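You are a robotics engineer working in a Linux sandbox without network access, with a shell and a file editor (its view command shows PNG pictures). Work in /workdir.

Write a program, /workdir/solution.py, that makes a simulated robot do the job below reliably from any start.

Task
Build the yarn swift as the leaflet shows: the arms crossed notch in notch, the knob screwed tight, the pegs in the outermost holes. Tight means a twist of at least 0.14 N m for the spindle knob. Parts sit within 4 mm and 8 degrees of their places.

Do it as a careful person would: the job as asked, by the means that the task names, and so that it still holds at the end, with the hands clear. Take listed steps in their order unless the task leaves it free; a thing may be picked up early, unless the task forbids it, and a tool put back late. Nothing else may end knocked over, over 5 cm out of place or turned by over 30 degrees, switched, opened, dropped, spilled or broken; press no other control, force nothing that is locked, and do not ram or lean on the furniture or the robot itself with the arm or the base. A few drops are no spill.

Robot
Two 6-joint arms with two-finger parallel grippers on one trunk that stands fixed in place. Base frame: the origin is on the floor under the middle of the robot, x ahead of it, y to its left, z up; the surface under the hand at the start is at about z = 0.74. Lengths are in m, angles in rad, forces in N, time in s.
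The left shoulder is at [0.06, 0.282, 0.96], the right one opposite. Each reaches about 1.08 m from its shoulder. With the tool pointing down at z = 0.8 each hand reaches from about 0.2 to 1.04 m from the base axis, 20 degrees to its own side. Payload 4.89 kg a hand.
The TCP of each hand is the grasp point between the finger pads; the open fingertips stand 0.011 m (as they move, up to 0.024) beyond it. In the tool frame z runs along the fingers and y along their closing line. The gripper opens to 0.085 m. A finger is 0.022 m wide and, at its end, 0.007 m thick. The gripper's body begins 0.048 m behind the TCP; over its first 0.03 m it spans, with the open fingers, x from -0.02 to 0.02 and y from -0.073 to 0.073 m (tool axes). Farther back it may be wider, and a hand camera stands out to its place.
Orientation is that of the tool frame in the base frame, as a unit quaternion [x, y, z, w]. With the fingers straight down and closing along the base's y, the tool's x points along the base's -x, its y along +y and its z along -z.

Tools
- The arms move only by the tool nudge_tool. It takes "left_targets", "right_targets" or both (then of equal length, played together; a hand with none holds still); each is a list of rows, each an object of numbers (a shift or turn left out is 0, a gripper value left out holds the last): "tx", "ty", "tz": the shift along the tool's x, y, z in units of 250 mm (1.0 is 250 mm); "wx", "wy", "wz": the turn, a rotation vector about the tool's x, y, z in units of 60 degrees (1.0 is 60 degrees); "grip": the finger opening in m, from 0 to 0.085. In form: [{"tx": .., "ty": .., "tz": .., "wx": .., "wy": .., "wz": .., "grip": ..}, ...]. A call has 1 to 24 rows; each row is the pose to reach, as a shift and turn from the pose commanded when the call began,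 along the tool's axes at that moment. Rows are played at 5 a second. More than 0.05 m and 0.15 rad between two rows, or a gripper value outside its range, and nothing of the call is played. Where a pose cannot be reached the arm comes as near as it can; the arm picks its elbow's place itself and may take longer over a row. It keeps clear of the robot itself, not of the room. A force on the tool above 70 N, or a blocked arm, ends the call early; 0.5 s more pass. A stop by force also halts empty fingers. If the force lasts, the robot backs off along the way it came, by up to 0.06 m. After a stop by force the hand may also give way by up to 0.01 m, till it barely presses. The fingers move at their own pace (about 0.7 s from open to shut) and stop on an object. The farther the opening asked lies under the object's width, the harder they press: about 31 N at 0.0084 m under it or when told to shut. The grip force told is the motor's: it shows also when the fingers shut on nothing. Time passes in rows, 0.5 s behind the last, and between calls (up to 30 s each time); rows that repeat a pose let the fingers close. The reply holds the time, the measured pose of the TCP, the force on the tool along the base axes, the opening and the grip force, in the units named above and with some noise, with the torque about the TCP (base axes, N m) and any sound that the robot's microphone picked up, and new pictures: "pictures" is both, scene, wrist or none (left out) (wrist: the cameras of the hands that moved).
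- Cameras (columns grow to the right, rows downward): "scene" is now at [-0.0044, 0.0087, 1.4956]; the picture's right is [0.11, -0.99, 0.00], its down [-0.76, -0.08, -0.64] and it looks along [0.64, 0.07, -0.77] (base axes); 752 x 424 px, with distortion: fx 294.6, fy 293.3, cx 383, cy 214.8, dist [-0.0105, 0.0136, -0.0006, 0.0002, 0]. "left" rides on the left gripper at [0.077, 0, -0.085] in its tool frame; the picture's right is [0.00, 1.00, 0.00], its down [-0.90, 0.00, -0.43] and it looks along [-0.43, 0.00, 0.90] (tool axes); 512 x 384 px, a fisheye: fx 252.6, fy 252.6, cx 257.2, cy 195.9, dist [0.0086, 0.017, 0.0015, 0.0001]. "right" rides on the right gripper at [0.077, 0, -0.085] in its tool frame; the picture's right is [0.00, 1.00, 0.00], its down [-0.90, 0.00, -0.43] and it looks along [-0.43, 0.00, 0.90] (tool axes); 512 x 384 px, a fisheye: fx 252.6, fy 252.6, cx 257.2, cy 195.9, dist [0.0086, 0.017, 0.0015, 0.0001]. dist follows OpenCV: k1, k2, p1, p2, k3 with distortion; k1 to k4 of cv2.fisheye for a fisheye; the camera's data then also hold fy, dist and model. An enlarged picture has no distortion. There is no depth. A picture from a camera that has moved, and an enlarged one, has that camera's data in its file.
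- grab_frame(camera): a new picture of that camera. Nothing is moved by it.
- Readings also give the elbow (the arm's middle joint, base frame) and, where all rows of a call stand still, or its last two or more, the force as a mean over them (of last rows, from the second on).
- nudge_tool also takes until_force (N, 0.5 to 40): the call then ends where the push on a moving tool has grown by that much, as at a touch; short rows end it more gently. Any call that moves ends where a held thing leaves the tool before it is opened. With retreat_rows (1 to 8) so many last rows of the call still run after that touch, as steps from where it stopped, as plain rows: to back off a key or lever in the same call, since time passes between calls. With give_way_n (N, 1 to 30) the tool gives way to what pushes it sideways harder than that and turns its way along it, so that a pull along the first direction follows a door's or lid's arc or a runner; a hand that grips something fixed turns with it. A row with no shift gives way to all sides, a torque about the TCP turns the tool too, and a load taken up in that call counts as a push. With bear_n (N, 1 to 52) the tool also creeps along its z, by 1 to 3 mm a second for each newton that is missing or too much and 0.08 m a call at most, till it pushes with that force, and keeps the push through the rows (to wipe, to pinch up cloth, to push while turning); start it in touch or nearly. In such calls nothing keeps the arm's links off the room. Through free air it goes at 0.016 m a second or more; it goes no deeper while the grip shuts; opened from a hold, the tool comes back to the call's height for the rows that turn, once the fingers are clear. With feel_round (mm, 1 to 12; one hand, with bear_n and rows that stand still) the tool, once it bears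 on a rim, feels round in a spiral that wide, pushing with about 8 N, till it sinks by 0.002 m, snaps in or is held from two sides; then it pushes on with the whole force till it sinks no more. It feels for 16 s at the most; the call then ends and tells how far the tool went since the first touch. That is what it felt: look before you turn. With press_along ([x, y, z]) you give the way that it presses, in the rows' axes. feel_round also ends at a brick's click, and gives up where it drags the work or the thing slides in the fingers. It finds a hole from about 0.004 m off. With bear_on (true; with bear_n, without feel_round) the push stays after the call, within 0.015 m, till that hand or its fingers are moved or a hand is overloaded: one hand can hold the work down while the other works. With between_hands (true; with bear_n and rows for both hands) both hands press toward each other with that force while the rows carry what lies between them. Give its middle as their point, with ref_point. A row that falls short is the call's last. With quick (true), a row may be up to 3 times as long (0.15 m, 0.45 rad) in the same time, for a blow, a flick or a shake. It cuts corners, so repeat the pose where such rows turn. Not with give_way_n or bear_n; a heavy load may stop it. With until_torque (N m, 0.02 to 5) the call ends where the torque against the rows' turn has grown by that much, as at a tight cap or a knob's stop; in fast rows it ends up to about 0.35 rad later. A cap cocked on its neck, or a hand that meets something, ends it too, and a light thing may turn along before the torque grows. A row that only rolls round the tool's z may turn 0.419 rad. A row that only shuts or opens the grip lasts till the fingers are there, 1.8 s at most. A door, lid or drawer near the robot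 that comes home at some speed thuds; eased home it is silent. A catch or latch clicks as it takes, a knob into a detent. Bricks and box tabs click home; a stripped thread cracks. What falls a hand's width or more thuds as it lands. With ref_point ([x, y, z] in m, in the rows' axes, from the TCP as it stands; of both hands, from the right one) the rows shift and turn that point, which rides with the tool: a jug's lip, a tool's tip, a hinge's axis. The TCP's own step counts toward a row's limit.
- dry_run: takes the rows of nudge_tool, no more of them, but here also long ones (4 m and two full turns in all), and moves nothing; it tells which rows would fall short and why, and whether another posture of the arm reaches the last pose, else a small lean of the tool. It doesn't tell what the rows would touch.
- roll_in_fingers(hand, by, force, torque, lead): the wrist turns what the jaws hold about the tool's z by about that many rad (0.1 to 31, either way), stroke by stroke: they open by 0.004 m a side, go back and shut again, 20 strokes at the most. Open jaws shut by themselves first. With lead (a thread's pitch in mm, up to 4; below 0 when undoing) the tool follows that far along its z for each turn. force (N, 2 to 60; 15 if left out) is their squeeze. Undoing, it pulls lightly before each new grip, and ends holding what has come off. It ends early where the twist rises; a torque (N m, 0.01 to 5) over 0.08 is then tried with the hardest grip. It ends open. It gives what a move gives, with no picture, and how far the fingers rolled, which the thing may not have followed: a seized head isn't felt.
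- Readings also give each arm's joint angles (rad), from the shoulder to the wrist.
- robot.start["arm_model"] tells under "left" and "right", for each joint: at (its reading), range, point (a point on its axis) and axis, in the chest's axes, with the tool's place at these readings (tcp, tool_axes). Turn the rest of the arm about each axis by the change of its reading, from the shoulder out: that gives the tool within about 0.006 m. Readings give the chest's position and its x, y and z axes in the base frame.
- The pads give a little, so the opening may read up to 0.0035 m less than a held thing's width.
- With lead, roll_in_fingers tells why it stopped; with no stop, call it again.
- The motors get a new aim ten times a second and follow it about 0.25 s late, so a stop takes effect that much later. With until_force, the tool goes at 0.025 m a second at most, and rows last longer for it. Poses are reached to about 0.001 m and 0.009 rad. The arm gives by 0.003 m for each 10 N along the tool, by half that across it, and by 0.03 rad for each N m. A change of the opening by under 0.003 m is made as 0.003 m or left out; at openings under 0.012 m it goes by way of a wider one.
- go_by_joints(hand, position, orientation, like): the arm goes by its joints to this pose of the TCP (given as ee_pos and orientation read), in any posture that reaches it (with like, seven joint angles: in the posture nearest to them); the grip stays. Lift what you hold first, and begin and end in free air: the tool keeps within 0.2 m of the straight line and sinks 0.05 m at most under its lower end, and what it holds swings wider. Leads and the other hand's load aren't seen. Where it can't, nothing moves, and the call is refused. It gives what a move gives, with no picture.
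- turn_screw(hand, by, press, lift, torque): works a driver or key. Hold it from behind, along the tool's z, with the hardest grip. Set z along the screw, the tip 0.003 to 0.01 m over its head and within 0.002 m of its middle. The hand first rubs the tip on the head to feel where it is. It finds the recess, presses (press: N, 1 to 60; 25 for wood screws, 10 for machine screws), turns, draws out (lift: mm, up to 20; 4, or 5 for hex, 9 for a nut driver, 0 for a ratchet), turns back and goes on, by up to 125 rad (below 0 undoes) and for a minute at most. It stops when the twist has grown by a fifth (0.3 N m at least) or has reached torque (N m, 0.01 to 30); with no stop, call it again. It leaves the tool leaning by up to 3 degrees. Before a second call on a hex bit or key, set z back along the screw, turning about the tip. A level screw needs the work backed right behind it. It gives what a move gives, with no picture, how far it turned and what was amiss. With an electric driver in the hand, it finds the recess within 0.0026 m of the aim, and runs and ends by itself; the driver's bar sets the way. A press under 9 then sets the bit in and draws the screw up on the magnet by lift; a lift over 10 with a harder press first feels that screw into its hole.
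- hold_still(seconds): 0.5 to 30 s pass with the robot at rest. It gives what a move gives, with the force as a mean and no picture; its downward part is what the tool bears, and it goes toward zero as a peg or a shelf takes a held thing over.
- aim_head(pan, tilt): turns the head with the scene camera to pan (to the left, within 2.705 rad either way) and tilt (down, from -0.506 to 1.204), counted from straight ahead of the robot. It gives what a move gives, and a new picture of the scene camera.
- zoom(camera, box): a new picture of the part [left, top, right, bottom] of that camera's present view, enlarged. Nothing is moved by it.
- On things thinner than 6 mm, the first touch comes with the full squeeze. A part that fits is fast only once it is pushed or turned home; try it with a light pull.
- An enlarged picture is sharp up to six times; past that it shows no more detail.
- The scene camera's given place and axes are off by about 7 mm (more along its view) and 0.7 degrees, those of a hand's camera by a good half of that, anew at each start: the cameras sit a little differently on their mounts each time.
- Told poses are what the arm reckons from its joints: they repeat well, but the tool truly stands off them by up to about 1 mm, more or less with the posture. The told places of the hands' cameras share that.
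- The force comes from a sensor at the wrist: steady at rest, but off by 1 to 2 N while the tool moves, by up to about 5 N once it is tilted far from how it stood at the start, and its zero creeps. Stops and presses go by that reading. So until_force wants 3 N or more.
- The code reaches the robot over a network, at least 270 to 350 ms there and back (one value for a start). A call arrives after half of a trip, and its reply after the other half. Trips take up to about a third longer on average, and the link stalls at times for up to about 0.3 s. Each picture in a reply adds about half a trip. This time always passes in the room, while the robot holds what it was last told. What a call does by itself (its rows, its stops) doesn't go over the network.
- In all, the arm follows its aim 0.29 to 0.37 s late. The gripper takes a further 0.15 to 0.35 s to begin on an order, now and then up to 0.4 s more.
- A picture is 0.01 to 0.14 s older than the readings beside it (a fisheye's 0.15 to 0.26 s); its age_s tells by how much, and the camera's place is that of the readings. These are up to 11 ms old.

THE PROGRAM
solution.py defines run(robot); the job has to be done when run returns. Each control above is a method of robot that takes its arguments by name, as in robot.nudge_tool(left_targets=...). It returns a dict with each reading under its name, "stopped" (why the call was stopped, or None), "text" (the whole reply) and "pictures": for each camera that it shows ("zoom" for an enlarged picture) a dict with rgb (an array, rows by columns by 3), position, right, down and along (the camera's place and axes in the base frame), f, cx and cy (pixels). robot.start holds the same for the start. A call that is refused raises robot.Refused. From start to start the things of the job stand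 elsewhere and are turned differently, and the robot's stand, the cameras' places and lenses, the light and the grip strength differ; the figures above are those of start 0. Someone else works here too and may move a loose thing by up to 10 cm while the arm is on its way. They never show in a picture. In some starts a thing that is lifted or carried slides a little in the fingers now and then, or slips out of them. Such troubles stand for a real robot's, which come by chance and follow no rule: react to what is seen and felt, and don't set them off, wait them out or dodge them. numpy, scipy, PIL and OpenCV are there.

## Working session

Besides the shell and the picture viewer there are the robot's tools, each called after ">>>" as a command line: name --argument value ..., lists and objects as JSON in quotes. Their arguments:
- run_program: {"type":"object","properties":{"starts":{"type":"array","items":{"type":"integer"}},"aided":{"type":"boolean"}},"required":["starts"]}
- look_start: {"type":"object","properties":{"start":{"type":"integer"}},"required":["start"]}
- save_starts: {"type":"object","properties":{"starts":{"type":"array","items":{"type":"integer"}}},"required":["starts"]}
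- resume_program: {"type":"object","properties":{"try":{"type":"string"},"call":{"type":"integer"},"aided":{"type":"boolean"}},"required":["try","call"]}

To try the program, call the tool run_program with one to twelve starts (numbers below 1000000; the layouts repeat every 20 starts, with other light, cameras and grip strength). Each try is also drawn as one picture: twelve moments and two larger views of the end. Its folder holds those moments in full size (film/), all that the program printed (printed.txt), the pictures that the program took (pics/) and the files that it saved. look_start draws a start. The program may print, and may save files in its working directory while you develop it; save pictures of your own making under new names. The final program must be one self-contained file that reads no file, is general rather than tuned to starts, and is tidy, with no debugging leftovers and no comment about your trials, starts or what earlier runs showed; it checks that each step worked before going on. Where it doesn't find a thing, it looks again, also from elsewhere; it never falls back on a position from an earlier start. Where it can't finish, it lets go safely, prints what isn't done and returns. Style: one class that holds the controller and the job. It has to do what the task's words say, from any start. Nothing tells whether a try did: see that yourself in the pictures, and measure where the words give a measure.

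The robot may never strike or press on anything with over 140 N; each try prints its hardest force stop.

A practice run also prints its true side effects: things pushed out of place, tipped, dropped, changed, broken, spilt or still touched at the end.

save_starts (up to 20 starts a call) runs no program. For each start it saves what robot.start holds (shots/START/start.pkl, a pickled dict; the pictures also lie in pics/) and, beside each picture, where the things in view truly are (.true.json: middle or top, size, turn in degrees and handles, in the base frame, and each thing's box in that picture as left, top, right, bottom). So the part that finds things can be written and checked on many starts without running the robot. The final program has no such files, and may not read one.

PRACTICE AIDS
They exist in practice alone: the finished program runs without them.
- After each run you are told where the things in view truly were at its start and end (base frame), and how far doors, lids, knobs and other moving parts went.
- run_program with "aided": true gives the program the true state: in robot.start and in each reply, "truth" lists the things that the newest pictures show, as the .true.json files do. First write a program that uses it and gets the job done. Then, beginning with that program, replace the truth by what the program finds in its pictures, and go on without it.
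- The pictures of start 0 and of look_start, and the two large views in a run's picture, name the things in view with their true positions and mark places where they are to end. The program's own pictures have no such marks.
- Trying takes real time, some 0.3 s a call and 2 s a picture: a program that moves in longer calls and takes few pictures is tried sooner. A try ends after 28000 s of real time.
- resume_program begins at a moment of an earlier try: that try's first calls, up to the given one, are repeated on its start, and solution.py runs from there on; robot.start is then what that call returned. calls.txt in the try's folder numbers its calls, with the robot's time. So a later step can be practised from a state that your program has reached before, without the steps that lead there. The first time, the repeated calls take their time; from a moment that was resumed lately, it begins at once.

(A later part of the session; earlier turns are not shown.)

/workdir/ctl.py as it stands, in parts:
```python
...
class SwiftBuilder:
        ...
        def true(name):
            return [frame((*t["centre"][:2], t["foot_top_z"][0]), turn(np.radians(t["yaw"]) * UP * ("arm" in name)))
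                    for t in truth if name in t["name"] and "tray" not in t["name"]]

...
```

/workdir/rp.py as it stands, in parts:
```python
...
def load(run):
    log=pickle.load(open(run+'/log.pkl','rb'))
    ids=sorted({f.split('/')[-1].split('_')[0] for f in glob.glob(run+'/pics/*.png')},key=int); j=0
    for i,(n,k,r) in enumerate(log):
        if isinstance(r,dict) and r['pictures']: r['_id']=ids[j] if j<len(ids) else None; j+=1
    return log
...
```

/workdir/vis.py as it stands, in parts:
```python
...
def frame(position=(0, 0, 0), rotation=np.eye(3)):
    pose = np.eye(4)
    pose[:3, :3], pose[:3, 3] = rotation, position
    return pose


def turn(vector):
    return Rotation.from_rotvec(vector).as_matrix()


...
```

```bash
cd /workdir; cat ctl.py; cat shim.py; cat build.py; cat rp.py; cat dbg.py
```

```text
from vis import *
#BEGIN
HANDS = ("left", "right")
TOOL_DOWN = np.diag([-1.0, 1.0, -1.0])
CAMERA_MOUNT = frame((0.077, 0, -0.085), Rotation.from_matrix(
    [[0, -0.9027, -0.4302], [1, 0, 0], [0, -0.4302, 0.9027]]).as_matrix())
WIDE_OPEN = 0.085
FOOT_HEIGHT, SPINDLE_HEIGHT, TRAY_FLOOR = 0.022, 0.114, 0.005
Part = namedtuple("Part", "width height hold")
PARTS = {
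    "column": Part(0.040, 0.045, 0.022),
    "ring": Part(0.048, 0.008, 0.0015),
    "lower arm": Part(0.026, 0.018, 0.002),
    "upper arm": Part(0.026, 0.018, 0.002),
    "collar": Part(0.028, 0.008, 0.0015),
    "knob": Part(0.036, 0.024, 0.004),
    "peg": Part(0.012, 0.088, 0.064),
    "roller": Part(0.032, 0.054, 0.040),
}


def pointing_down(yaw=0.0, lean=(0, 0)):
    return turn(yaw * UP) @ turn([*lean, 0]) @ TOOL_DOWN


def heading(pose):
    return np.arctan2(pose[1, 0], pose[0, 0])


def wrapped(angle, period=2 * np.pi):
    return (angle + period / 2) % period - period / 2


def fingertip(opening):
    """How far the fingertips stand beyond the TCP."""
    return 0.0243 - 0.058 + np.sqrt(0.058 ** 2 - (opening / 2 - 0.0052) ** 2)


def gripper_boxes(opening):
    """The hand as boxes (lowest corner, highest corner) in the tool frame."""
    gap, tip = opening / 2, fingertip(opening)
    finger = np.array([[(-0.011, gap, tip - 0.040), (0.011, gap + 0.0075, tip)],
                       [(-0.008, gap, tip - 0.040), (0.008, gap + 0.015, tip - 0.006)],
                       [(-0.020, gap, tip - 0.066), (0.020, gap + 0.031, tip - 0.038)],
                       [(-0.020, 0, -0.090), (0.020, 0.075, tip - 0.065)]])
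    return np.vstack([finger, np.sort(finger * [1, -1, 1], axis=1)])


def mask_out(shot, points, margin=1.5 * MM):
    """Marks the hull of these points as not to be used in the picture."""
    hull = cv2.convexHull(np.clip(project(shot, points), -3000, 3000).round().astype(np.int32))
    cv2.fillPoly(shot.free, [hull], 0)
    cv2.polylines(shot.free, [hull], True, 0, 1 + int(2 * margin * shot.focal[0] / 0.11))


def corners_of(box):
    return np.stack(np.meshgrid(*box.T), -1).reshape(-1, 3)


class SwiftBuilder:
    def __init__(self, robot):
        self.robot = robot
        self.reading = dict(robot.start)
        self.mount = {hand: CAMERA_MOUNT for hand in HANDS}
        self.foot = {}
        self.skyline = 0.74 + SPINDLE_HEIGHT

    # ---- moving

    def call(self, control, **arguments):
        reply = getattr(self.robot, control)(**arguments)
        self.reading.update(reply)
        return reply

    def tool(self, hand):
        return frame(self.reading[hand + "_ee_pos"], Rotation.from_quat(self.reading[hand + "_orientation"]).as_matrix())

    def opening(self, hand):
        return self.reading[hand + "_gripper_width"]

    def play(self, hand, steps, grip=None, **options):
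        """Plays rows given as shifts and turns along the tool's axes; says whether they ran to their end."""
        rows = [dict(zip(("tx", "ty", "tz", "wx", "wy", "wz"), map(float, np.r_[step[:3] / 0.25, step[3:] * 3 / np.pi])),
                     **({} if grip is None else {"grip": float(grip)})) for step in steps]
        return self.call("nudge_tool", **{hand + "_targets": rows}, **options)["stopped"] is None

    def step_to(self, hand, goal):
        change = np.linalg.inv(self.tool(hand)) @ goal
        return np.r_[change[:3, 3], Rotation.from_matrix(change[:3, :3]).as_rotvec()]

    def move(self, hand, goal, grip=None, pace=0.045):
        step = self.step_to(hand, goal)
        count = int(np.ceil(1.5 * max(np.linalg.norm(step[:3]) / pace, np.linalg.norm(step[3:]) / 0.14, 0.1)))
        if count > 23:
            halfway = self.tool(hand) @ frame(step[:3] / 2, turn(step[3:] / 2))
            return self.move(hand, halfway, grip, pace) and self.move(hand, goal, grip, pace)
        share = np.append(np.arange(1, count + 1) / count, 1)
        return self.play(hand, (share ** 2 * (3 - 2 * share))[:, None] * step, grip)

    def settle(self, hand, goal):
        self.move(hand, goal)
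        for _ in range(4):
            miss = goal[:3, 3] - self.tool(hand)[:3, 3]
            if np.hypot(*miss[:2]) < 0.3 * MM:
                break
            self.move(hand, goal)
        note("settle", miss * 1e3)

    def rise_to(self, hand, height):
        tool = self.tool(hand)
        if height > tool[2, 3] + 2 * MM:
            self.move(hand, frame((height - tool[2, 3]) * UP) @ tool)

    def travel(self, hand, goal, grip=None, hang=0.025):
        height = self.skyline + hang + 0.015
        self.rise_to(hand, height)
        over = frame(max(height - goal[2, 3], 0) * UP) @ goal
        self.move(hand, over, grip)
        if over[2, 3] > goal[2, 3]:
            self.move(hand, goal)

    def lower(self, hand, depth, force=5.0, slow_first=0.0, slow_last=0.005):
        """Lowers the hand by depth or to a touch, slowly over the first and the last stretch; True if untouched."""
        slow_first, slow_last = min(slow_first, depth / 2), min(slow_last, depth / 2)
        marks = np.unique(np.r_[np.arange(MM, slow_first, MM), np.linspace(slow_first, depth - slow_last, 5)[1:],
                                depth - np.arange(0, slow_last, MM)])
        way = np.r_[-self.tool(hand)[2, :3], 0, 0, 0]
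        return self.play(hand, marks[:, None] * way, until_force=force)

    def set_grip(self, hand, opening):
        self.play(hand, np.zeros((2, 6)), opening)

    # ---- looking

    def look(self, hand, at=None, margin=0.01):
        """A picture from a hand's camera: the whole view, or enlarged around the points at."""
        if at is None:
            picture = self.call("grab_frame", camera=hand)["pictures"][hand]
        else:
            lens = self.robot.start["pictures"][hand]
            camera = self.tool(hand) @ self.mount[hand]
            pixels = project(Shot(*[None] * 4, camera, lens["f"], [lens["cx"], lens["cy"]], lens["dist"]), np.array(at))
            border = margin * lens["f"] / np.linalg.norm(np.array(at) - camera[:3, 3], axis=1).min()
            middle, half = (pixels.min(0) + pixels.max(0)) / 2, max(np.ptp(pixels, axis=0).max() / 2 + border, 45)
            box = np.clip(np.r_[middle - half, middle + half], 0, lens["rgb"].shape[1::-1] * 2)
            picture = self.call("zoom", camera=hand, box=[int(side) for side in box])["pictures"]["zoom"]
        axes = Rotation.from_matrix(np.array([picture[key] for key in ("right", "down", "along")]).T).as_matrix()
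        tool = frame(self.tool(hand)[:3, 3], axes @ CAMERA_MOUNT[:3, :3].T)
        shot = make_shot(picture, tool @ self.mount[hand])
        for box in gripper_boxes(self.opening(hand)):
            mask_out(shot, apply(tool, corners_of(box)))
        return shot

    def calibrate(self, hand, foot):
        """Finds how the hand's camera sits on its mount from several views of the foot."""
        views = [(0, (0, 0), 0), (0, (0, 0.4), 0.015), (0, (0, -0.4), -0.015), (1.4, (0, 0), 0.03),
                 (0, (0.35, 0), 0), (0, (-0.35, 0), 0), (-1.4, (0, 0), -0.03)]
        marks = np.array([FOOT_HEIGHT * UP, SPINDLE_HEIGHT * UP])
        tools, seen = [], []
        for yaw, lean, aside in views:
            rotation = pointing_down(yaw, lean)
            self.travel(hand, frame(foot + marks[1] - rotation @ [0.015, aside, 0.055], rotation), WIDE_OPEN)
            rim = circle(0.08, foot, 0.02)[0]
            shot = self.look(hand, np.vstack([rim, foot + marks[1]]), 0.01 if seen else 0.025)
            found = search(shot, "foot", frame(foot), 0.015 if seen else 0.04, np.array([0.02, 0.02, 0.02, 0.02, 0.02, 0]))[0]
            note("cal", found)
            foot = found.pose[:3, 3] if not seen else foot
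            tools.append(shot.camera @ np.linalg.inv(self.mount[hand]))
            seen.append(apply(np.linalg.inv(shot.camera) @ found.pose, marks))

        def misses(values):
            mount = stepped(CAMERA_MOUNT, values[:6])
            errors = [apply(tool @ mount, points) - values[6:] - marks for tool, points in zip(tools, seen)]
            return np.r_[np.ravel(errors) / (0.3 * MM), values[:6] / np.repeat([0.005, 0.008], 3)]

        solved = least_squares(misses, np.r_[np.zeros(6), foot], loss="soft_l1", x_scale=MM)
        note("mount", solved.x * 1e3, "\n", (solved.fun[:-6] * 0.3).reshape(-1, 6).round(2))
        self.mount[hand], self.foot[hand] = stepped(CAMERA_MOUNT, solved.x[:6]), solved.x[6:]

    # ---- handling

    def body(self, kind, pose):
        part = PARTS[kind]
        reach = 0.04 if "arm" in kind else max(part.width / 2, 0.01)
        return apply(pose, corners_of(np.array([(-reach, -reach, 0), (reach, reach, part.height)])))

    def pick(self, hand, kind, pose, yaw):
        part = PARTS[kind]
        opening = part.width + 0.012
        rotation = pointing_down(yaw)

        def grasp(pose):
            offset = -0.035 * rotation[:, 0] if "arm" in kind else 0
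            return frame(pose[:3, 3] + offset + (part.hold + fingertip(part.width)) * UP, rotation)

        self.travel(hand, frame((part.height - part.hold + 0.03) * UP) @ grasp(pose), opening)
        found = search(self.look(hand, self.body(kind, pose)), kind, pose, 0.008,
                       np.array([0.005, 0.005, 0.003, 0, 0, 0.03 * ("arm" in kind)]))[0]
        note("pick", kind, found, (found.pose[:3, 3] - pose[:3, 3]) * 1e3)
        pose = found.pose
        if "arm" in kind:
            rotation = pointing_down(yaw + wrapped(heading(pose) - yaw, np.pi))
        self.settle(hand, frame((part.height - part.hold + 0.004) * UP) @ grasp(pose))
        free = self.lower(hand, self.tool(hand)[2, 3] - grasp(pose)[2, 3])
        self.set_grip(hand, 0)
        note("gripped", free, self.opening(hand), self.reading[hand + "_ft_force"])
        grip = np.linalg.inv(self.tool(hand)) @ pose
        return grip

    def holding_at(self, hand, kind, grip, point, yaw):
        """The tool pose that holds the part upright at point, with the arm's heading or the tool's at yaw."""
        held = (frame(rotation=pointing_down(yaw)) @ grip)[:3, :3]
        rotation = Rotation.align_vectors([UP], [held[:, 2]])[0].as_matrix() @ pointing_down(yaw)
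        if "arm" in kind:
            rotation = turn(wrapped(yaw - heading(rotation @ grip[:3, :3]), np.pi) * UP) @ rotation
        return frame(point - rotation @ grip[:3, 3], rotation)

    def fit_part(self, hand, kind, grip, target_kind, target, mouth, depth, yaw, release=True):
        part = PARTS[kind]
        aside = [0, 0.03, 0] if "arm" in kind else [-0.006 - part.width * 0.3, 0, 0]
        hover = self.holding_at(hand, kind, grip, apply(target, mouth) + 0.02 * UP + pointing_down(yaw) @ aside, yaw)
        self.travel(hand, hover, hang=grip[2, 3])
        held = self.tool(hand) @ grip
        shot = self.look(hand, np.vstack([self.body(kind, held), apply(target, mouth)]), 0.012)
        found = search(shot, kind, held, 0.006, np.array([0.002, 0.002, 0.002, 0.03, 0.03, 0.02 * ("arm" in kind)]))[0]
        new_grip = self.mount[hand] @ np.linalg.inv(shot.camera) @ found.pose
        note("in hand", kind, found, "change", (new_grip[:3, 3] - grip[:3, 3]) * 1e3, "axis", new_grip[:3, 2] * 1e3)
        grip = new_grip
        mask_out(shot, outline(shot, kind, found.pose)[0])
        found = search(shot, target_kind, target, 0.006, np.array([0.003, 0.003, 0.0003, 0, 0, 0.02 * ("arm" in target_kind)]))[0]
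        note("target", target_kind, found, (apply(found.pose, mouth) - apply(target, mouth)) * 1e3)
        point = apply(found.pose, mouth)
        self.settle(hand, self.holding_at(hand, kind, grip, point + 0.003 * UP, yaw))
        free = self.lower(hand, depth + 0.003 + 0.003, 5, slow_first=0.008, slow_last=0.007)
        note("inserted", free, "left", (apply(self.tool(hand), grip[:3, 3]) - point + depth * UP) * 1e3,
             self.reading[hand + "_ft_force"], self.reading[hand + "_torque"])
        if release:
            self.set_grip(hand, part.width + 0.012)
            self.rise_to(hand, self.skyline + 0.04)

    def park(self, hand):
        side = 1 if hand == "left" else -1
        self.travel(hand, frame((self.centre[0] - 0.05, self.centre[1] + side * 0.38, 1.02), pointing_down()))

    def build(self):
        truth = self.robot.start["truth"]

        def true(name):
            return [frame((*t["centre"][:2], t["foot_top_z"][0]), turn(np.radians(t["yaw"]) * UP * ("arm" in name)))
                    for t in truth if name in t["name"] and "tray" not in t["name"]]

        self.centre = true("foot")[0][:3, 3]
        self.park("left")
        self.calibrate("right", self.centre)
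        self.park("right")
        self.calibrate("left", self.centre)
        level = FOOT_HEIGHT
        for hand, kind, pose, yaw, goal_yaw, rise in [
                ("left", "column", true("column")[0], 0, 0, 0.045), ("left", "ring", true("ring")[0], 0, 0, 0.008),
                ("left", "lower arm", true("arm")[0], -np.pi / 2, -np.pi / 2, 0), ("left", "upper arm", true("arm")[1], -np.pi / 2, 0, 0.018),
                ("right", "collar", true("collar")[0], np.pi / 2, 0, 0.008), ("right", "knob", true("knob")[0], np.pi / 2, 0, 0)]:
            if kind == "collar":
                self.park("left")
            grip = self.pick(hand, kind, pose, yaw)
            self.fit_part(hand, kind, grip, "tip", frame(self.foot[hand] + SPINDLE_HEIGHT * UP), np.zeros(3),
                          SPINDLE_HEIGHT - level, goal_yaw, kind != "knob")
            level += rise


def make_shot(picture, camera):
    rgb = picture["rgb"]
    centre = np.array([picture["cx"], picture["cy"]])
    bend = np.array(picture["dist"]) if picture.get("model") == "fisheye" else None
    free = np.zeros(rgb.shape[:2], np.uint8)
    free[3:-3, 3:-3] = 1
    if bend is not None:
        rows, columns = np.indices(free.shape)
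        free[np.hypot(columns - centre[0], rows - centre[1]) > 1.1 * picture["f"]] = 0
    return Shot(rgb, *edge_maps(rgb), free, camera, np.array([picture["f"], picture.get("fy", picture["f"])]), centre, bend)


def run(robot):
    SwiftBuilder(robot).build()
#END
def note(*a): pass


# ---- development recorder
import pickle as _pickle, time as _time
np.set_printoptions(precision=2, suppress=True, linewidth=170)
_count = [0]
def note(*a):
    def f(x):
        if isinstance(x, Sighting):
            return "<%s ax %s h %.1f s %.2f>" % (x.pose[:3, 3] * 1e3, x.pose[:2, 2] * 1e3, np.degrees(heading(x.pose)), x.support)
        return x
    print("#%d" % _count[0], *map(f, a))
class _Recorder:
    def __init__(self, robot):
        self._robot, self.start, self.Refused = robot, robot.start, robot.Refused
        self.log = [("start", {}, self._slim(robot.start))]
    def _slim(self, r):
        r = dict(r)
        r["pictures"] = {k: {a: b for a, b in p.items() if a != "rgb"} for k, p in r.get("pictures", {}).items()}
        return r
    def __getattr__(self, name):
        def call(**k):
            try:
                r = getattr(self._robot, name)(**k)
            except self.Refused as e:
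                note("REFUSED", name, e); self.log.append((name, k, str(e))); raise
            _count[0] += 1
            self.log.append((name, k, self._slim(r)))
            extra = [l for l in r["text"].split("\n") if not l.startswith(("time_s", "left_", "right_", "chest", "head pan", "left joints", "right joints"))]
            extra = [l for l in extra if "f, cx and cy of its own" not in l and "changed by as much as was asked" not in l and l.strip() and not l.startswith("taken")]
            if extra: note("TEXT", name, " | ".join(extra))
            return r
        return call
_run = run
def run(robot):
    rec = _Recorder(robot); t = _time.time()
    try:
        _run(rec)
    finally:
        _pickle.dump(rec.log, open("log.pkl", "wb"))
        print("real", round(_time.time() - t), "cpu", round(_time.process_time()))
import sys,re
v=open('vis.py').read(); c=open('ctl.py').read().split('#BEGIN\n')[1].split('#END')[0]
s=v+'\n\n'+c+open('shim.py').read()
if len(sys.argv)>1: s+=open(sys.argv[1]).read()
open('solution.py','w').write(s)
"""replay a recorded run offline and draw the fits:  rp.py RUN [call numbers]"""
import sys, pickle, importlib.util, glob, numpy as np, cv2
from PIL import Image
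import dbg
def load(run):
    log=pickle.load(open(run+'/log.pkl','rb'))
    ids=sorted({f.split('/')[-1].split('_')[0] for f in glob.glob(run+'/pics/*.png')},key=int); j=0
    for i,(n,k,r) in enumerate(log):
        if isinstance(r,dict) and r['pictures']: r['_id']=ids[j] if j<len(ids) else None; j+=1
    return log
def fill(run,i,r):
    for k,p in r['pictures'].items():
        f=glob.glob(f'{run}/pics/{r["_id"]}_{k}.png')
        if f: p['rgb']=np.array(Image.open(f[0]).convert('RGB'))
    return r
class End(BaseException): pass
class Fake:
    class Refused(Exception): pass
    def __init__(s,run,last=10**9):
        s.run=run; s.log=load(run); s.i=0; s.last=last; s.start=fill(run,0,s.log[0][2])
    def __getattr__(s,name):
        def f(**k):
            s.i+=1
            if s.i>=len(s.log) or s.i>s.last: raise End
            n,kk,r=s.log[s.i]
            if n!=name: print('DIVERGED',s.i,n,name); raise End
            if isinstance(r,str): raise s.Refused(r)
            return fill(s.run,s.i,r)
        return f
def module(path):
    spec=importlib.util.spec_from_file_location('sol',path); m=importlib.util.module_from_spec(spec); spec.loader.exec_module(m); return m
def replay(run,calls,code=None,quiet=True):
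    m=module(code or run+'/solution.py'); rob=Fake(run,max(calls)); out=[]
    if quiet: m.note=lambda *a:None
    orig=m.search
    def search(shot,kind,*a,**k):
        r=orig(shot,kind,*a,**k)
        if rob.i in calls: out.append(dict(i=rob.i,shot=shot._replace(free=shot.free.copy()),kind=kind,args=a,found=r))
        return r
    m.search=search
    try: m._run(rob)
    except End: pass
    return m,out
if __name__=='__main__':
    run=glob.glob('runs/%s*'%sys.argv[1])[0]; calls=set(map(int,sys.argv[2:]))
    m,out=replay(run,calls)
    dbg.outline=m.outline
    ims=[]
    for o in out:
        im=dbg.overlay(o['shot'],[(o['kind'],f.pose) for f in o['found'][:1]]).copy()
        cv2.putText(im,'%d %s %s'%(o['i'],o['kind'],[round(f.support,2) for f in o['found'][:3]]),(5,18),0,.55,(255,255,0),2); ims.append(im)
    dbg.sheet(ims,'tmp/a.png',min(4,len(ims)))
    pickle.dump([dict(o,shot=tuple(o['shot']),found=[tuple(f) for f in o['found']]) for o in out],open('tmp/out.pkl','wb'))
from vis import *
import vis
def overlay(shot, items, k=1):
    im=shot.rgb.copy(); im[shot.free==0]=(im[shot.free==0]*0.6+[0,0,90]).astype(np.uint8)
    im=cv2.resize(im,None,fx=k,fy=k,interpolation=cv2.INTER_CUBIC)
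    for kind,pose in items:
        p,t=outline(shot,kind,pose); px,n,u=image_edges(shot,p,t); o,c=nearest_edges(shot,px,n,1.5)
        for q,a,b,us in zip(px,o,c,u):
            if not us: continue
            x,y=((q+.5)*k-.5).round().astype(int)
            im[max(y,0):y+1+(k>1),max(x,0):x+1+(k>1)]=(0,255,0) if abs(a)<1 and b>.4 else (255,0,255)
    return im
def sheet(ims,out,cols,scale=1):
    h=max(i.shape[0] for i in ims);w=max(i.shape[1] for i in ims)
    M=np.zeros((h*((len(ims)+cols-1)//cols),w*cols,3),np.uint8)
    for k,i in enumerate(ims): M[h*(k//cols):h*(k//cols)+i.shape[0],w*(k%cols):w*(k%cols)+i.shape[1]]=i
    if scale!=1: M=cv2.resize(M,None,fx=scale,fy=scale,interpolation=cv2.INTER_AREA)
    cv2.imwrite(out,M[...,::-1])
def plain(pic):
    A=Rotation.from_matrix(np.array([pic['right'],pic['down'],pic['along']]).T).as_matrix()
    return Shot(pic['rgb'],*edge_maps(pic['rgb']),np.ones(pic['rgb'].shape[:2],np.uint8),frame(pic['position'],A),np.array([pic['f'],pic.get('fy',pic['f'])]),np.array([pic['cx'],pic['cy']]),np.array(pic['dist']) if pic.get('model')=='fisheye' else None)
```

View /workdir/start0/pics/000_scene.png

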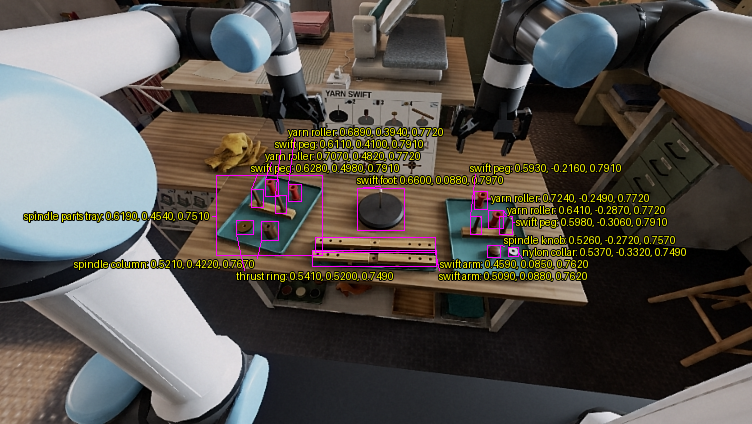

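```bash
cd /workdir; ls runs/005*; ls runs/005*/pics | head -80; cat runs/005*/printed.txt | cut -c1-260 | tail -90; ls shots/0 shots/0/pics; cat mont.py
```

```text
calls.txt
film
film.png
log.pkl
pics
printed.txt
solution.py
000_left.json
000_left.png
000_right.json
000_right.png
000_scene.json
000_scene.png
004_zoom.json
004_zoom.png
006_zoom.json
006_zoom.png
009_zoom.json
009_zoom.png
011_zoom.json
011_zoom.png
014_zoom.json
014_zoom.png
017_zoom.json
017_zoom.png
019_zoom.json
019_zoom.png
024_zoom.json
024_zoom.png
026_zoom.json
026_zoom.png
029_zoom.json
029_zoom.png
031_zoom.json
031_zoom.png
034_zoom.json
034_zoom.png
037_zoom.json
037_zoom.png
040_zoom.json
040_zoom.png
044_zoom.json
044_zoom.png
057_zoom.json
057_zoom.png
071_zoom.json
071_zoom.png
080_zoom.json
080_zoom.png
089_zoom.json
089_zoom.png
101_zoom.json
101_zoom.png
109_zoom.json
109_zoom.png
117_zoom.json
117_zoom.png
131_zoom.json
131_zoom.png
138_zoom.json
138_zoom.png
150_zoom.json
150_zoom.png
157_zoom.json
157_zoom.png
#3 cal <[657.99  82.77 743.65] ax [1.12 4.59] h -0.0 s 0.86>
#5 cal <[659.83  83.05 743.84] ax [1.42 5.71] h -0.0 s 0.94>
#7 cal <[656.27  82.89 742.76] ax [2.69 4.88] h -0.0 s 0.89>
#9 cal <[664.29  85.52 743.56] ax [-6.    1.66] h 0.0 s 0.93>
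#11 cal <[658.06  81.58 741.89] ax [2.1  7.05] h -0.0 s 0.86>
#13 cal <[657.99  84.59 745.12] ax [2.2  5.23] h -0.0 s 0.79>
#15 cal <[654.21  88.89 743.78] ax [ 8.76 -0.39] h 0.0 s 0.77>
#15 mount [ -1.31   3.67   4.39  -5.41  -1.53  -0.26 659.68  87.96 739.38] 
 [[-0.02 -0.17 -0.06 -0.05 -0.24 -0.06]
 [ 0.07  0.14  0.01  0.07  0.2   0.01]
 [-0.1  -0.06 -0.06  0.01 -0.06 -0.06]
 [-0.13  0.06  0.03 -0.21 -0.01  0.03]
 [ 0.09 -0.06  0.01  0.14  0.09  0.01]
 [-0.   -0.07  0.18  0.08 -0.08  0.18]
 [-0.13  0.11 -0.09  0.16  0.13 -0.09]]
#18 cal <[662.04  90.11 738.29] ax [-8.88  4.29] h 0.0 s 0.59>
#20 cal <[659.4   90.68 733.55] ax [4.93 1.44] h -0.0 s 0.96>
#22 cal <[663.94  90.53 735.01] ax [5.44 0.37] h -0.0 s 0.93>
#24 cal <[658.57  90.71 733.83] ax [-0.25  3.66] h 0.0 s 0.85>
#26 cal <[662.18  92.5  737.  ] ax [-5.07 -5.19] h -0.0 s 0.67>
#28 cal <[661.83  88.39 737.23] ax [-0.17 -0.1 ] h -0.0 s 0.52>
#30 cal <[662.06  87.6  733.82] ax [ 3.25 -5.3 ] h 0.0 s 0.95>
#30 mount [  2.13  -1.94  -5.62  -0.64  -1.4    0.34 660.09  88.71 739.88] 
 [[-0.04 -0.32  4.13 -0.99  0.02  4.13]
 [ 0.    0.18 -0.31  0.33  0.27 -0.31]
 [ 0.11  0.04 -0.35  0.48  0.01 -0.35]
 [-0.03  0.   -0.32 -0.02  0.2  -0.32]
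 [ 0.15 -0.02  1.82 -0.43 -0.55  1.81]
 [-0.05 -0.05  3.36 -0.19 -0.12  3.36]
 [-0.04  0.23 -0.36  0.18 -0.14 -0.36]]
#33 pick column <[521.25 422.96 744.85] ax [0. 0.] h 0.0 s 0.94> [ 0.25  0.96 -0.15]
#38 settle [0.65 0.46 0.13]
#40 gripped True 0.0391 [0.2, -0.2, 0.5]
#41 TEXT nudge_tool stopped in row 5 (left hand): the held thing left the tool; the commanded pose is now the measured one
#43 in hand column <[675.79  88.64 872.77] ax [-2.21 -0.54] h 0.0 s 0.01> change [1.63 0.21 0.68] axis [   4.99   -0.9  -999.99]
#43 target tip <[660.32  88.71 853.89] ax [-0.  0.] h -0.0 s 0.90> [ 0.23 -0.    0.01]
#48 settle [-0.27  0.29  0.62]
#49 inserted False left [ 0.11  0.25 70.08] [-1.6, 0.0, 2.8] [0.06, 0.01, 0.0]
#54 pick ring <[541.04 520.92 744.39] ax [0. 0.] h -0.0 s 0.93> [ 0.04  0.92 -0.61]
#56 settle [-0.16  0.22  0.26]
#58 gripped True 0.0468 [-0.1, 0.0, 0.3]
#61 in hand ring <[680.81  87.79 873.83] ax [0.56 0.17] h -0.5 s 0.94> change [ 0.09 -0.46 -0.24] axis [  -8.65    3.2  -999.96]
#61 target tip <[660.08  88.67 853.88] ax [-0.  0.] h 0.0 s 0.91> [-0.   -0.04 -0.  ]
#62 settle [ 0.26  0.07 -0.65]
#63 inserted True left [-0.08  0.15 -2.45] [0.0, -0.3, -0.8] [0.04, 0.01, 0.01]
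#68 pick lower arm <[459.57  86.08 752.31] ax [ 0. -0.] h -86.7 s 0.77> [ 0.57  1.08 -0.69]
#73 settle [0.56 0.34 0.29]
#75 gripped True 0.0259 [0.1, -0.5, 0.5]
#78 in hand lower arm <[690.62  88.48 873.43] ax [-1.66  9.55] h -89.7 s 0.82> change [-0.15  0.44 -0.45] axis [  15.87   -3.24 -999.87]
#78 target tip <[660.3   88.54 853.89] ax [0. 0.] h -0.0 s 0.78> [ 0.22 -0.17  0.01]
#79 settle [-0.16  0.02 -0.98]
#80 inserted True left [ 0.16  0.18 -2.48] [-0.4, -0.4, -0.6] [0.02, -0.06, 0.01]
#85 pick upper arm <[509.68  88.52 752.36] ax [ 0. -0.] h -86.7 s 1.00> [ 0.68  0.52 -0.64]
#86 settle [ 0.27 -0.12  0.03]
#88 gripped True 0.0259 [0.5, -0.5, 0.5]
#91 in hand upper arm <[661.03 118.94 873.46] ax [-1.7   3.68] h -0.4 s 0.86> change [-0.31 -0.08  0.09] axis [  -4.09    4.77 -999.98]
#91 target tip <[660.49  88.92 853.88] ax [0. 0.] h 0.0 s 0.68> [0.4  0.21 0.  ]
#96 settle [ 0.5   0.22 -0.34]
#97 inserted True left [ 0.7  -0.18 -2.71] [-0.2, -0.3, -0.5] [0.03, -0.07, 0.02]
#103 pick collar <[ 536.72 -332.17  745.29] ax [-0. -0.] h 0.0 s 0.83> [-0.28 -0.17  0.29]
#104 settle [ 0.02 -0.07  0.51]
#106 gripped True 0.0281 [0.2, 0.4, 0.7]
#109 in hand collar <[674.35  88.   873.82] ax [-9.83 -2.35] h -90.0 s 0.83> change [-0.04  0.08  0.17] axis [  10.72    7.21 -999.92]
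#109 target tip <[659.89  88.07 853.38] ax [-0.  0.] h 0.0 s 0.86> [0.22 0.11 0.  ]
#114 settle [-0.01  0.63 -0.33]
#115 inserted True left [-0.17  0.39 -2.77] [0.0, 0.1, 0.6] [-0.01, 0.01, 0.02]
#120 pick knob <[ 525.21 -272.45  744.36] ax [ 0. -0.] h 0.0 s 0.76> [-0.79 -0.45 -0.64]
#121 settle [-0.19  0.15  0.33]
#123 gripped True 0.0355 [0.2, 0.5, 0.8]
#126 in hand knob <[677.07  88.02 872.25] ax [-14.4   -3.85] h -89.9 s 0.61> change [-1.12 -0.05  0.71] axis [  19.28   -6.02 -999.8 ]
#126 target tip <[659.92  88.07 853.38] ax [0. 0.] h -0.0 s 0.81> [ 0.24  0.11 -0.  ]
#131 settle [-0.36 -0.24  0.25]
#132 inserted False left [ 0.54 -0.1   7.15] [0.2, -0.1, 1.3] [0.01, -0.03, 0.0]
real 253 cpu 5
shots/0:
pics
start.pkl

shots/0/pics:
000_left.json
000_left.png
000_left.true.json
000_right.json
000_right.png
000_right.true.json
000_scene.json
000_scene.png
000_scene.true.json
import sys
from PIL import Image
def mont(files, out, cols=2, scale=1.0):
    ims=[Image.open(f).convert('RGB') for f in files]
    ims=[i.resize((int(i.width*scale),int(i.height*scale)),Image.LANCZOS) for i in ims]
    w=max(i.width for i in ims);h=max(i.height for i in ims)
    rows=(len(ims)+cols-1)//cols
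    M=Image.new('RGB',(w*cols,h*rows))
    for k,i in enumerate(ims): M.paste(i,((k%cols)*w,(k//cols)*h))
    M.save(out)
if __name__=='__main__':
    mont(sys.argv[4:],sys.argv[1],int(sys.argv[2]),float(sys.argv[3]))
```

```bash
cd /workdir; cat > t2.py <<'E'
import pickle,sys,glob
from vis import *
np.set_printoptions(precision=2,suppress=True,linewidth=170)
log=pickle.load(open(glob.glob('runs/%s*'%sys.argv[1])[0]+'/log.pkl','rb'))
def tool(r,h): return frame(r[h+'_ee_pos'],Rotation.from_quat(r[h+'_orientation']).as_matrix())
cmd={h:tool(log[0][2],h) for h in('left','right')}
for i,(n,k,r) in enumerate(log):
    if n!='nudge_tool': continue
    for h in cmd:
        if h+'_targets' in k:
            w=k[h+'_targets'][-1]
            st=frame(np.array([w['tx'],w['ty'],w['tz']])*.25,turn(np.array([w['wx'],w['wy'],w['wz']])*np.pi/3))
            old=cmd[h]; cmd[h]=cmd[h]@st
            m=tool(r,h)
            print(i,h[0],'step',(cmd[h][:3,3]-old[:3,3])*1e3,'err',(m[:3,3]-cmd[h][:3,3])*1e3,Rotation.from_matrix(m[:3,:3]@cmd[h][:3,:3].T).as_rotvec()*1e3,r['stopped'] or '', r['time_s'])
            if r['stopped']: cmd[h]=m
E
python3 t2.py 005 | cut -c1-170; python3 - <<'E'
import pickle,glob
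log=pickle.load(open(glob.glob('/workdir/runs/005*')[0]+'/log.pkl','rb'))
print(log[49][2]['text']); print(log[49][2].keys())
E
```

```text
1 l step [ -3.1 181.6 -62.7] err [ 0.5 -0.3 -0.2] [0. 0. 2.]  2.5
2 r step [ 134.5  236.1 -206.6] err [-0.7  0.4 -0.4] [0. 0. 0.]  6.1
4 r step [ 18.92 -20.53  -6.14] err [-0.02 -0.17 -0.56] [2.36 0.67 1.56]  9.0
6 r step [-43.48  30.67  11.74] err [-0.55 -0.04  0.19] [0.4  0.   1.17]  12.6
8 r step [40.19 -5.6  -2.15] err [-0.54 -0.14  0.04] [-0.89  1.53  0.63]  17.5
10 r step [-17.13 -28.38  -3.24] err [-0.01 -0.26 -0.12] [0.77 1.53 0.63]  22.4
12 r step [-0.49 37.83  0.18] err [-0.12  0.01 -0.1 ] [-0.89  1.53  0.63]  25.8
14 r step [ 17.18 -28.83   3.35] err [-0.5   0.23 -0.44] [ 0.4   3.06 -1.65]  30.7
16 r step [ -79.43 -365.39  107.6 ] err [ 0.03  0.52 -0.25] [ 2.4  -0.94  2.35]  35.7
17 l step [  63.64 -379.93 -110.8 ] err [-0.14  0.03  0.  ] [0. 0. 2.]  39.6
19 l step [ 23.74 -13.03 -12.09] err [-0.78  0.26 -0.21] [-0.   -1.29  2.  ]  42.5
21 l step [-42.09  29.9   11.95] err [-0.49 -0.33 -0.16] [-3.53  0.   -0.75]  46.0
23 l step [39.35 -4.77 -1.62] err [-0.15  0.03 -0.14] [-3.29  2.82  1.53]  51.0
25 l step [-17.5  -28.91  -3.48] err [ 0.05 -0.16 -0.35] [ 2.66 -1.13  0.84]  56.0
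27 l step [-0.13 37.87  0.26] err [-0.12 -0.13  0.59] [1.   0.84 0.49]  59.3
29 l step [ 17.23 -28.58   2.54] err [-0.55 -0.26 -0.25] [3.82 1.09 3.84]  64.2
31 l step [-171.37  342.31  -13.99] err [ 0.12 -0.17 -0.05] [-0.18  1.08 -2.16]  68.9
32 l step [ -1.94  -0.7  -50.32] err [-0.23  0.23 -0.53] [-2.18  1.08 -0.16]  70.5
34 l step [  0.58   0.62 -25.67] err [-0.11 -0.49 -0.16] [-4.18  1.08  1.84]  72.5
35 l step [-0.15  0.66 -0.37] err [ 0.14  0.15 -0.3 ] [3.82 1.07 3.84]  73.9
36 l step [-0.25 -0.64  0.13] err [ 0.39  0.79 -0.33] [ 1.82  1.06 -2.16]  75.2
37 l step [-0.25 -0.64  0.03] err [-0.26  0.33 -0.46] [-0.18  1.06 -0.16]  76.6
38 l step [0.65 0.46 0.13] err [ 0.1  -0.23 -0.69] [-2.18  1.06  1.84]  78.0
39 l step [  0.03   0.06 -26.77] err [ 0.17 -0.19 -0.32] [-2.18  1.06  1.84]  80.9
40 l step [0. 0. 0.] err [ 0.07 -0.19 -0.22] [-2.18  1.06  1.84]  83.5
41 l step [ -0.13  -0.27 124.15] err [  0.3    0.18 -10.17] [-2.18  3.06  1.84] stopped in row 5 (left hand): the held thing left the tool; the commanded pose is now the 
42 l step [ 156.74 -334.35   14.83] err [-0.54 -0.35 -0.43] [2. 2. 2.]  89.0
44 l step [-15.34   0.09 -15.92] err [-0.3   0.36  0.39] [ 0.9  -0.98  4.  ]  91.0
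45 l step [-0.27 -0.71 -0.78] err [ 0.28  0.17 -0.13] [-0.23 -3.98 -1.99]  92.4
46 l step [-0.57  0.19  0.52] err [-0.55 -0.12  0.35] [-1.33  1.03  0.01]  93.8
47 l step [ 0.83  0.29 -0.48] err [-0.28 -0.4  -0.26] [-2.44 -1.96  2.01]  95.1
48 l step [-0.27  0.29  0.62] err [ 0.19 -0.09  0.12] [-3.54 -4.94  4.02]  96.5
49 l step [ -0.48   0.35 -98.  ] err [ 0.27 -0.54 72.82] [-1.53 -2.95  4.01] stopped in row 9 (left hand): the force on the tool changed by as much as was asked; the comm
50 l step [0. 0. 0.] err [-0.1  0.   0. ] [-2.01 -0.   -4.  ]  102.1
51 l step [ 0.   -0.03 16.5 ] err [-0.   -0.17  0.1 ] [-2.01 -0.   -4.  ]  103.5
52 l step [-123.33  431.51    0.77] err [1.53 0.32 1.33] [-2.01  2.   -5.99]  107.6
53 l step [  0.38   0.19 -91.93] err [1.84 0.74 1.36] [-2.02  4.   -7.99]  109.6
55 l step [ -0.35   0.37 -26.64] err [0.8  1.16 1.41] [-2.02  6.   -9.99]  111.5
56 l step [ 0.95 -0.47 -0.04] err [0.95 0.93 1.14] [-0.01  0.01 -3.99]  112.9
57 l step [  0.     0.   -10.24] err [1.35 0.63 1.78] [-0.01  0.01 -3.99]  115.7
58 l step [0. 0. 0.] err [1.35 0.53 1.68] [-0.01  0.01 -3.99]  118.3
59 l step [ -0.    -0.   124.61] err [1.15 0.93 1.28] [ 1.98  2.02 -3.98]  120.5
60 l step [ 141.35 -432.04    6.43] err [-0.2  -0.12 -0.15] [ 2.01  0.02 -5.98]  124.9
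62 l step [-20.74   0.71 -16.95] err [-0.46 -0.04  0.5 ] [ 2.82  0.68 -7.98]  126.8
63 l step [  0.04  -0.15 -53.  ] err [-0.3   0.31  0.4 ] [ 2.82  0.68 -7.98]  132.2
64 l step [0. 0. 0.] err [-0.3   0.31  0.3 ] [ 2.82  0.68 -7.98]  133.9
65 l step [-0.05  0.19 66.7 ] err [-0.35  0.13  0.4 ] [ 2.82  0.68 -7.98]  135.7
66 l step [-201.19  -40.21   -0.13] err [-0.36  0.63  0.73] [-0.01  0.67 -5.15]  140.3
67 l step [ -0.26   1.1  -69.53] err [-0.91  1.43  0.45] [-2.84  0.66 -2.32]  142.0
69 l step [  3.08   0.42 -26.41] err [-1.48  1.11  0.87] [ 5.64  0.92 -2.67]  144.0
70 l step [ 0.56  0.24 -0.42] err [-0.84  0.78  0.48] [ 2.82  0.83 -3.01]  145.4
71 l step [-0.64  0.34  0.38] err [-0.4   1.74  1.1 ] [-0.01  0.75 -3.36]  146.8
72 l step [-0.44 -0.96 -0.62] err [-0.96  1.4   0.81] [-2.84  0.66 -3.71]  148.2
73 l step [0.56 0.34 0.29] err [-0.52  1.37  0.33] [ 4.19  2.29 -5.42]  149.5
74 l step [  0.04  -0.08 -19.51] err [-0.86  1.15  1.04] [ 4.19  2.29 -5.42]  152.3
75 l step [0. 0. 0.] err [-0.76  1.15  1.04] [ 4.19  2.29 -5.42]  154.1
76 l step [ -0.27   0.49 116.94] err [-0.69  1.56  0.9 ] [ 2.82  0.83 -5.43]  156.1
77 l step [228.69   2.91   4.95] err [-0.38  0.24 -0.15] [ 1.37 -0.39 -2.29]  158.8
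79 l step [-30.46  -0.28 -16.87] err [-0.22  0.32  0.82] [ 5.28  4.9  -6.26]  161.1
80 l step [  0.22  -0.24 -45.  ] err [-0.44  0.66  0.22] [ 5.28  4.9  -6.26]  166.1
81 l step [0. 0. 0.] err [-0.44  0.66  0.12] [ 5.28  4.9  -6.26]  167.9
82 l step [-0.28  0.3  56.1 ] err [-0.27  0.46  0.22] [ 5.29  2.07 -6.28]  169.5
83 l step [-151.19   -1.25   -0.41] err [-0.27  1.01  0.73] [ 1.04  0.65 -3.45]  171.8
84 l step [  0.04   0.33 -69.43] err [-0.62  1.48  0.76] [ 5.28  2.08 -0.62]  173.6
86 l step [  3.03   0.04 -26.66] err [-0.94  1.75  0.72] [ 1.    3.36 -5.14]  175.6
87 l step [  0.07  -0.02 -19.97] err [-0.61  1.37  0.39] [-0.37  1.9  -5.13]  178.3
88 l step [0. 0. 0.] err [-0.61  1.37  0.39] [-0.37  1.9  -5.13]  180.1
89 l step [ -0.22  -0.04 116.44] err [-0.49  1.11  0.65] [-0.37  1.9  -5.13]  182.1
90 l step [183.32  66.76   5.19] err [ 0.49  0.35 -0.04] [-0.19  1.56 -8.63]  186.7
92 l step [ -0.22 -29.88 -16.65] err [-0.19  0.43  0.41] [ 3.03  1.66 -6.  ]  188.8
93 l step [ 0.4  -0.08 -0.44] err [-0.59  0.51  0.45] [ 6.25  1.75 -3.36]  190.2
94 l step [ 0.4  -0.08 -0.04] err [ 0.01  0.39 -0.11] [ 1.47  5.84 -0.76]  191.6
95 l step [-0.6   0.12  0.55] err [-0.49  0.17  0.24] [-3.27  1.94 -8.16]  193.0
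96 l step [ 0.5   0.22 -0.34] err [0.21 0.14 0.48] [ 1.94  6.04 -5.51]  194.3
97 l step [  0.27  -0.09 -45.  ] err [0.04 0.03 0.38] [ 1.94  6.04 -5.51]  199.3
98 l step [0. 0. 0.] err [-0.06  0.03  0.38] [ 1.94  6.04 -5.51]  201.1
99 l step [-0.34  0.11 56.5 ] err [-0.12 -0.08  0.08] [ 1.94  6.04 -5.51]  202.7
100 l step [-88.65 378.86 125.04] err [1.43 0.36 1.24] [ 5.96  0.05 -5.49]  206.7
101 r step [ -74.11  -39.53 -126.34] err [ 0.14 -0.15 -0.01] [ 5.23  4.72 -0.48]  211.3
102 r step [  0.61  -0.46 -87.37] err [ 0.13  0.31 -0.04] [ 6.65  0.47 -1.88]  213.1
104 r step [ -0.67  -0.34 -25.68] err [ 0.1   0.55 -0.56] [2.4  4.73 3.76]  214.9
105 r step [ 0.05 -0.02 -9.98] err [ 0.25  0.37 -0.17] [2.4  4.72 0.93]  217.7
106 r step [0. 0. 0.] err [ 0.35  0.37 -0.27] [2.4  4.72 0.93]  219.7
107 r step [ -0.58   0.3  123.71] err [-0.37 -0.03  0.11] [2.4  4.72 0.93]  221.9
108 r step [138.62 419.96   3.64] err [-0.59 -0.09  1.07] [6.15 0.48 2.93]  226.4
110 r step [-14.2    0.07 -17.44] err [-0.59  0.34  1.42] [ 6.96 -2.24  6.92]  228.4
111 r step [-0.01 -0.37 -0.33] err [-0.47 -0.19  0.75] [ 7.7  -4.96  0.92]  229.8
112 r step [-0.11  0.54  0.66] err [-0.27  0.27  0.98] [-1.47  2.33  4.99]  231.2
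113 r step [-0.21 -0.46 -0.23] err [-0.26 -0.37  1.32] [ 1.28 -2.36 -3.05]  232.6
114 r step [-0.01  0.63 -0.33] err [-0.25  0.2   1.55] [ 2.1  -5.09  0.94]  234.0
115 r step [ -0.14  -0.06 -27.  ] err [-0.41  0.06  1.55] [ 2.11 -7.09  0.94]  238.5
116 r step [0. 0. 0.] err [-0.41 -0.04  1.05] [ 2.1  -1.09  0.95]  240.3
117 r step [ 0.04  0.08 39.3 ] err [-0.75 -0.12  0.95] [ 2.1  -1.09  0.95]  241.9
118 r step [-133.64 -359.77    1.  ] err [-0.11 -0.55 -0.05] [-0.73 -1.09  0.95]  246.5
119 r step [ -0.38   0.35 -72.03] err [-0.33 -0.01  0.18] [ 4.93 -1.09  0.95]  248.3
121 r step [ -0.52  -1.18 -26.86] err [-0.11 -0.03 -0.16] [ 2.1  -1.09  0.95]  250.2
122 r step [ -0.03  -0.05 -23.67] err [-0.09  0.22 -0.29] [ 3.51 -2.51  0.96]  253.0
123 r step [0. 0. 0.] err [-0.09  0.22 -0.19] [ 3.51 -2.51  0.96]  254.7
124 r step [  0.31   0.44 124.63] err [ 0.   -0.22 -0.03] [ 3.51 -2.51  0.96]  256.9
125 r step [151.08 360.05   2.57] err [-0.78  0.04  1.2 ] [0.93 0.09 2.95]  261.5
127 r step [-16.76   0.19 -15.85] err [-0.42  0.05  1.15] [2.97 0.81 4.93]  263.5
128 r step [-0.36 -0.04  0.05] err [0.04 0.09 1.2 ] [5.01 1.53 6.91]  264.9
129 r step [-0.46 -0.04 -0.05] err [-0.7   0.23  1.16] [ 6.96  2.2  -1.11]  266.2
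130 r step [ 0.74 -0.14  0.05] err [-0.34  0.47  0.91] [-1.    0.92  0.97]  267.6
131 r step [-0.36 -0.24  0.25] err [-0.98  0.51  0.66] [1.03 1.64 2.94]  269.0
132 r step [  0.03  -0.02 -19.  ] err [ 0.19  0.33 11.06] [1.03 1.64 2.94] stopped in row 10 (right hand): the force on the tool changed by as much as was asked; the comm
time_s: 99.9
left_ee_pos: [0.6626, 0.0882, 0.8775]
left_orientation: [-0.001, 1.0, 0.0, -0.002]
left_ft_force: [-1.6, 0.0, 2.8]
left_torque: [0.06, 0.01, 0.0]
left_gripper_width: 0.0
left_grasp_force: 25.0
left_joint angles: [0.307, 0.585, 0.0, 1.504, 2.086, 1.569, 0.309]
left_elbow: [0.2819, 0.3419, 1.3141]
right_ee_pos: [0.6108, -0.2927, 1.0205]
right_orientation: [-0.002, 1.0, 0.001, 0.002]
right_ft_force: [0.2, 0.1, -0.1]
right_torque: [-0.01, 0.06, 0.01]
right_gripper_width: 0.0852
right_grasp_force: 0.0
right_joint angles: [-0.014, 0.175, 0.0, 1.696, 1.876, 1.569, -0.016]
right_elbow: [0.1341, -0.4142, 1.3781]
left joints allow a turn about the tool's z of: [3.316, -2.618]
chest position: [0.0001, 0.0002, 0.9602]
chest axes: [[1.0, 0.0, 0.0001], [0.0, 1.0, 0.0], [-0.0001, 0.0, 1.0]]
head pan, tilt: [0.106, 0.876]
stopped in row 9 (left hand): the force on the tool changed by as much as was asked; the commanded pose now lies on the row's line, as far along as the tool got
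dict_keys(['stopped', 'text', 'time_s', 'left_ee_pos', 'left_orientation', 'left_ft_force', 'left_torque', 'left_gripper_width', 'left_grasp_force', 'left_joint angles', 'left_elbow', 'right_ee_pos', 'right_orientation', 'right_ft_force', 'right_torque', 'right_gripper_width', 'right_grasp_force', 'right_joint angles', 'right_elbow', "left joints allow a turn about the tool's z of", 'chest position', 'chest axes', 'head pan, tilt', 'stopped in row 9 (left hand)', 'truth', 'pictures'])
```

```bash
cd /workdir; python3 rp.py 005 120 126; python3 - <<'E'
import cv2
a=cv2.imread('/workdir/runs/005_start0/pics/150_zoom.png'); b=cv2.imread('/workdir/runs/005_start0/pics/157_zoom.png'); o=cv2.imread('/workdir/tmp/a.png')
import numpy as np
g=lambda i:(255*(i/255.)**.6).astype(np.uint8)
cv2.imwrite('/workdir/tmp/b.png',np.vstack([g(np.hstack([a,b])),o[:,:1024]]))
E
python3 -c "
import json
for t in json.load(open('/workdir/shots/0/pics/000_scene.true.json')) if isinstance(json.load(open('/workdir/shots/0/pics/000_scene.true.json')),list) else json.load(open('/workdir/shots/0/pics/000_scene.true.json'))['things']: print({k:v for k,v in t.items() if k!='box'})
" | cut -c1-220
```

```text
{'name': 'swift foot', 'centre': [0.66, 0.088, 0.797], 'size': [0.16, 0.16, 0.114], 'yaw': -90.0, 'tilt': 0, 'foot_top_z': [0.74, 0.854]}
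{'name': 'spindle column', 'centre': [0.521, 0.422, 0.767], 'size': [0.04, 0.04, 0.045], 'yaw': -101.0, 'tilt': 0, 'foot_top_z': [0.745, 0.79]}
{'name': 'thrust ring', 'centre': [0.541, 0.52, 0.749], 'size': [0.048, 0.048, 0.008], 'yaw': -101.0, 'tilt': 0, 'foot_top_z': [0.745, 0.753]}
{'name': 'nylon collar', 'centre': [0.537, -0.332, 0.749], 'size': [0.028, 0.028, 0.008], 'yaw': -180.0, 'tilt': 0, 'foot_top_z': [0.745, 0.753]}
{'name': 'swift arm', 'centre': [0.459, 0.085, 0.762], 'size': [0.36, 0.026, 0.018], 'yaw': -87.0, 'tilt': 0, 'foot_top_z': [0.753, 0.771]}
{'name': 'swift arm', 'centre': [0.509, 0.088, 0.762], 'size': [0.36, 0.026, 0.018], 'yaw': -87.0, 'tilt': 180, 'foot_top_z': [0.753, 0.771]}
{'name': 'swift peg', 'centre': [0.628, 0.498, 0.791], 'size': [0.02, 0.02, 0.088], 'yaw': -101.0, 'tilt': 0, 'foot_top_z': [0.747, 0.835]}
{'name': 'yarn roller', 'centre': [0.707, 0.482, 0.772], 'size': [0.032, 0.032, 0.054], 'yaw': -101.0, 'tilt': 0, 'foot_top_z': [0.745, 0.799]}
{'name': 'swift peg', 'centre': [0.611, 0.41, 0.791], 'size': [0.02, 0.02, 0.088], 'yaw': -101.0, 'tilt': 0, 'foot_top_z': [0.747, 0.835]}
{'name': 'yarn roller', 'centre': [0.689, 0.394, 0.772], 'size': [0.032, 0.032, 0.054], 'yaw': -101.0, 'tilt': 0, 'foot_top_z': [0.745, 0.799]}
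{'name': 'swift peg', 'centre': [0.593, -0.216, 0.791], 'size': [0.02, 0.02, 0.088], 'yaw': -87.0, 'tilt': 0, 'foot_top_z': [0.747, 0.835]}
{'name': 'yarn roller', 'centre': [0.724, -0.249, 0.772], 'size': [0.032, 0.032, 0.054], 'yaw': 9.0, 'tilt': 0, 'foot_top_z': [0.745, 0.799]}
{'name': 'swift peg', 'centre': [0.598, -0.306, 0.791], 'size': [0.02, 0.02, 0.088], 'yaw': -87.0, 'tilt': 0, 'foot_top_z': [0.747, 0.835]}
{'name': 'yarn roller', 'centre': [0.641, -0.287, 0.772], 'size': [0.032, 0.032, 0.054], 'yaw': -86.0, 'tilt': 0, 'foot_top_z': [0.745, 0.799]}
{'name': 'spindle knob', 'centre': [0.526, -0.272, 0.757], 'size': [0.036, 0.036, 0.024], 'yaw': -40.0, 'tilt': 0, 'foot_top_z': [0.745, 0.769]}
{'name': 'spindle parts tray', 'centre': [0.619, 0.454, 0.751], 'size': [0.24, 0.3, 0.023], 'yaw': -101.0, 'tilt': 0, 'foot_top_z': [0.74, 0.763]}
```

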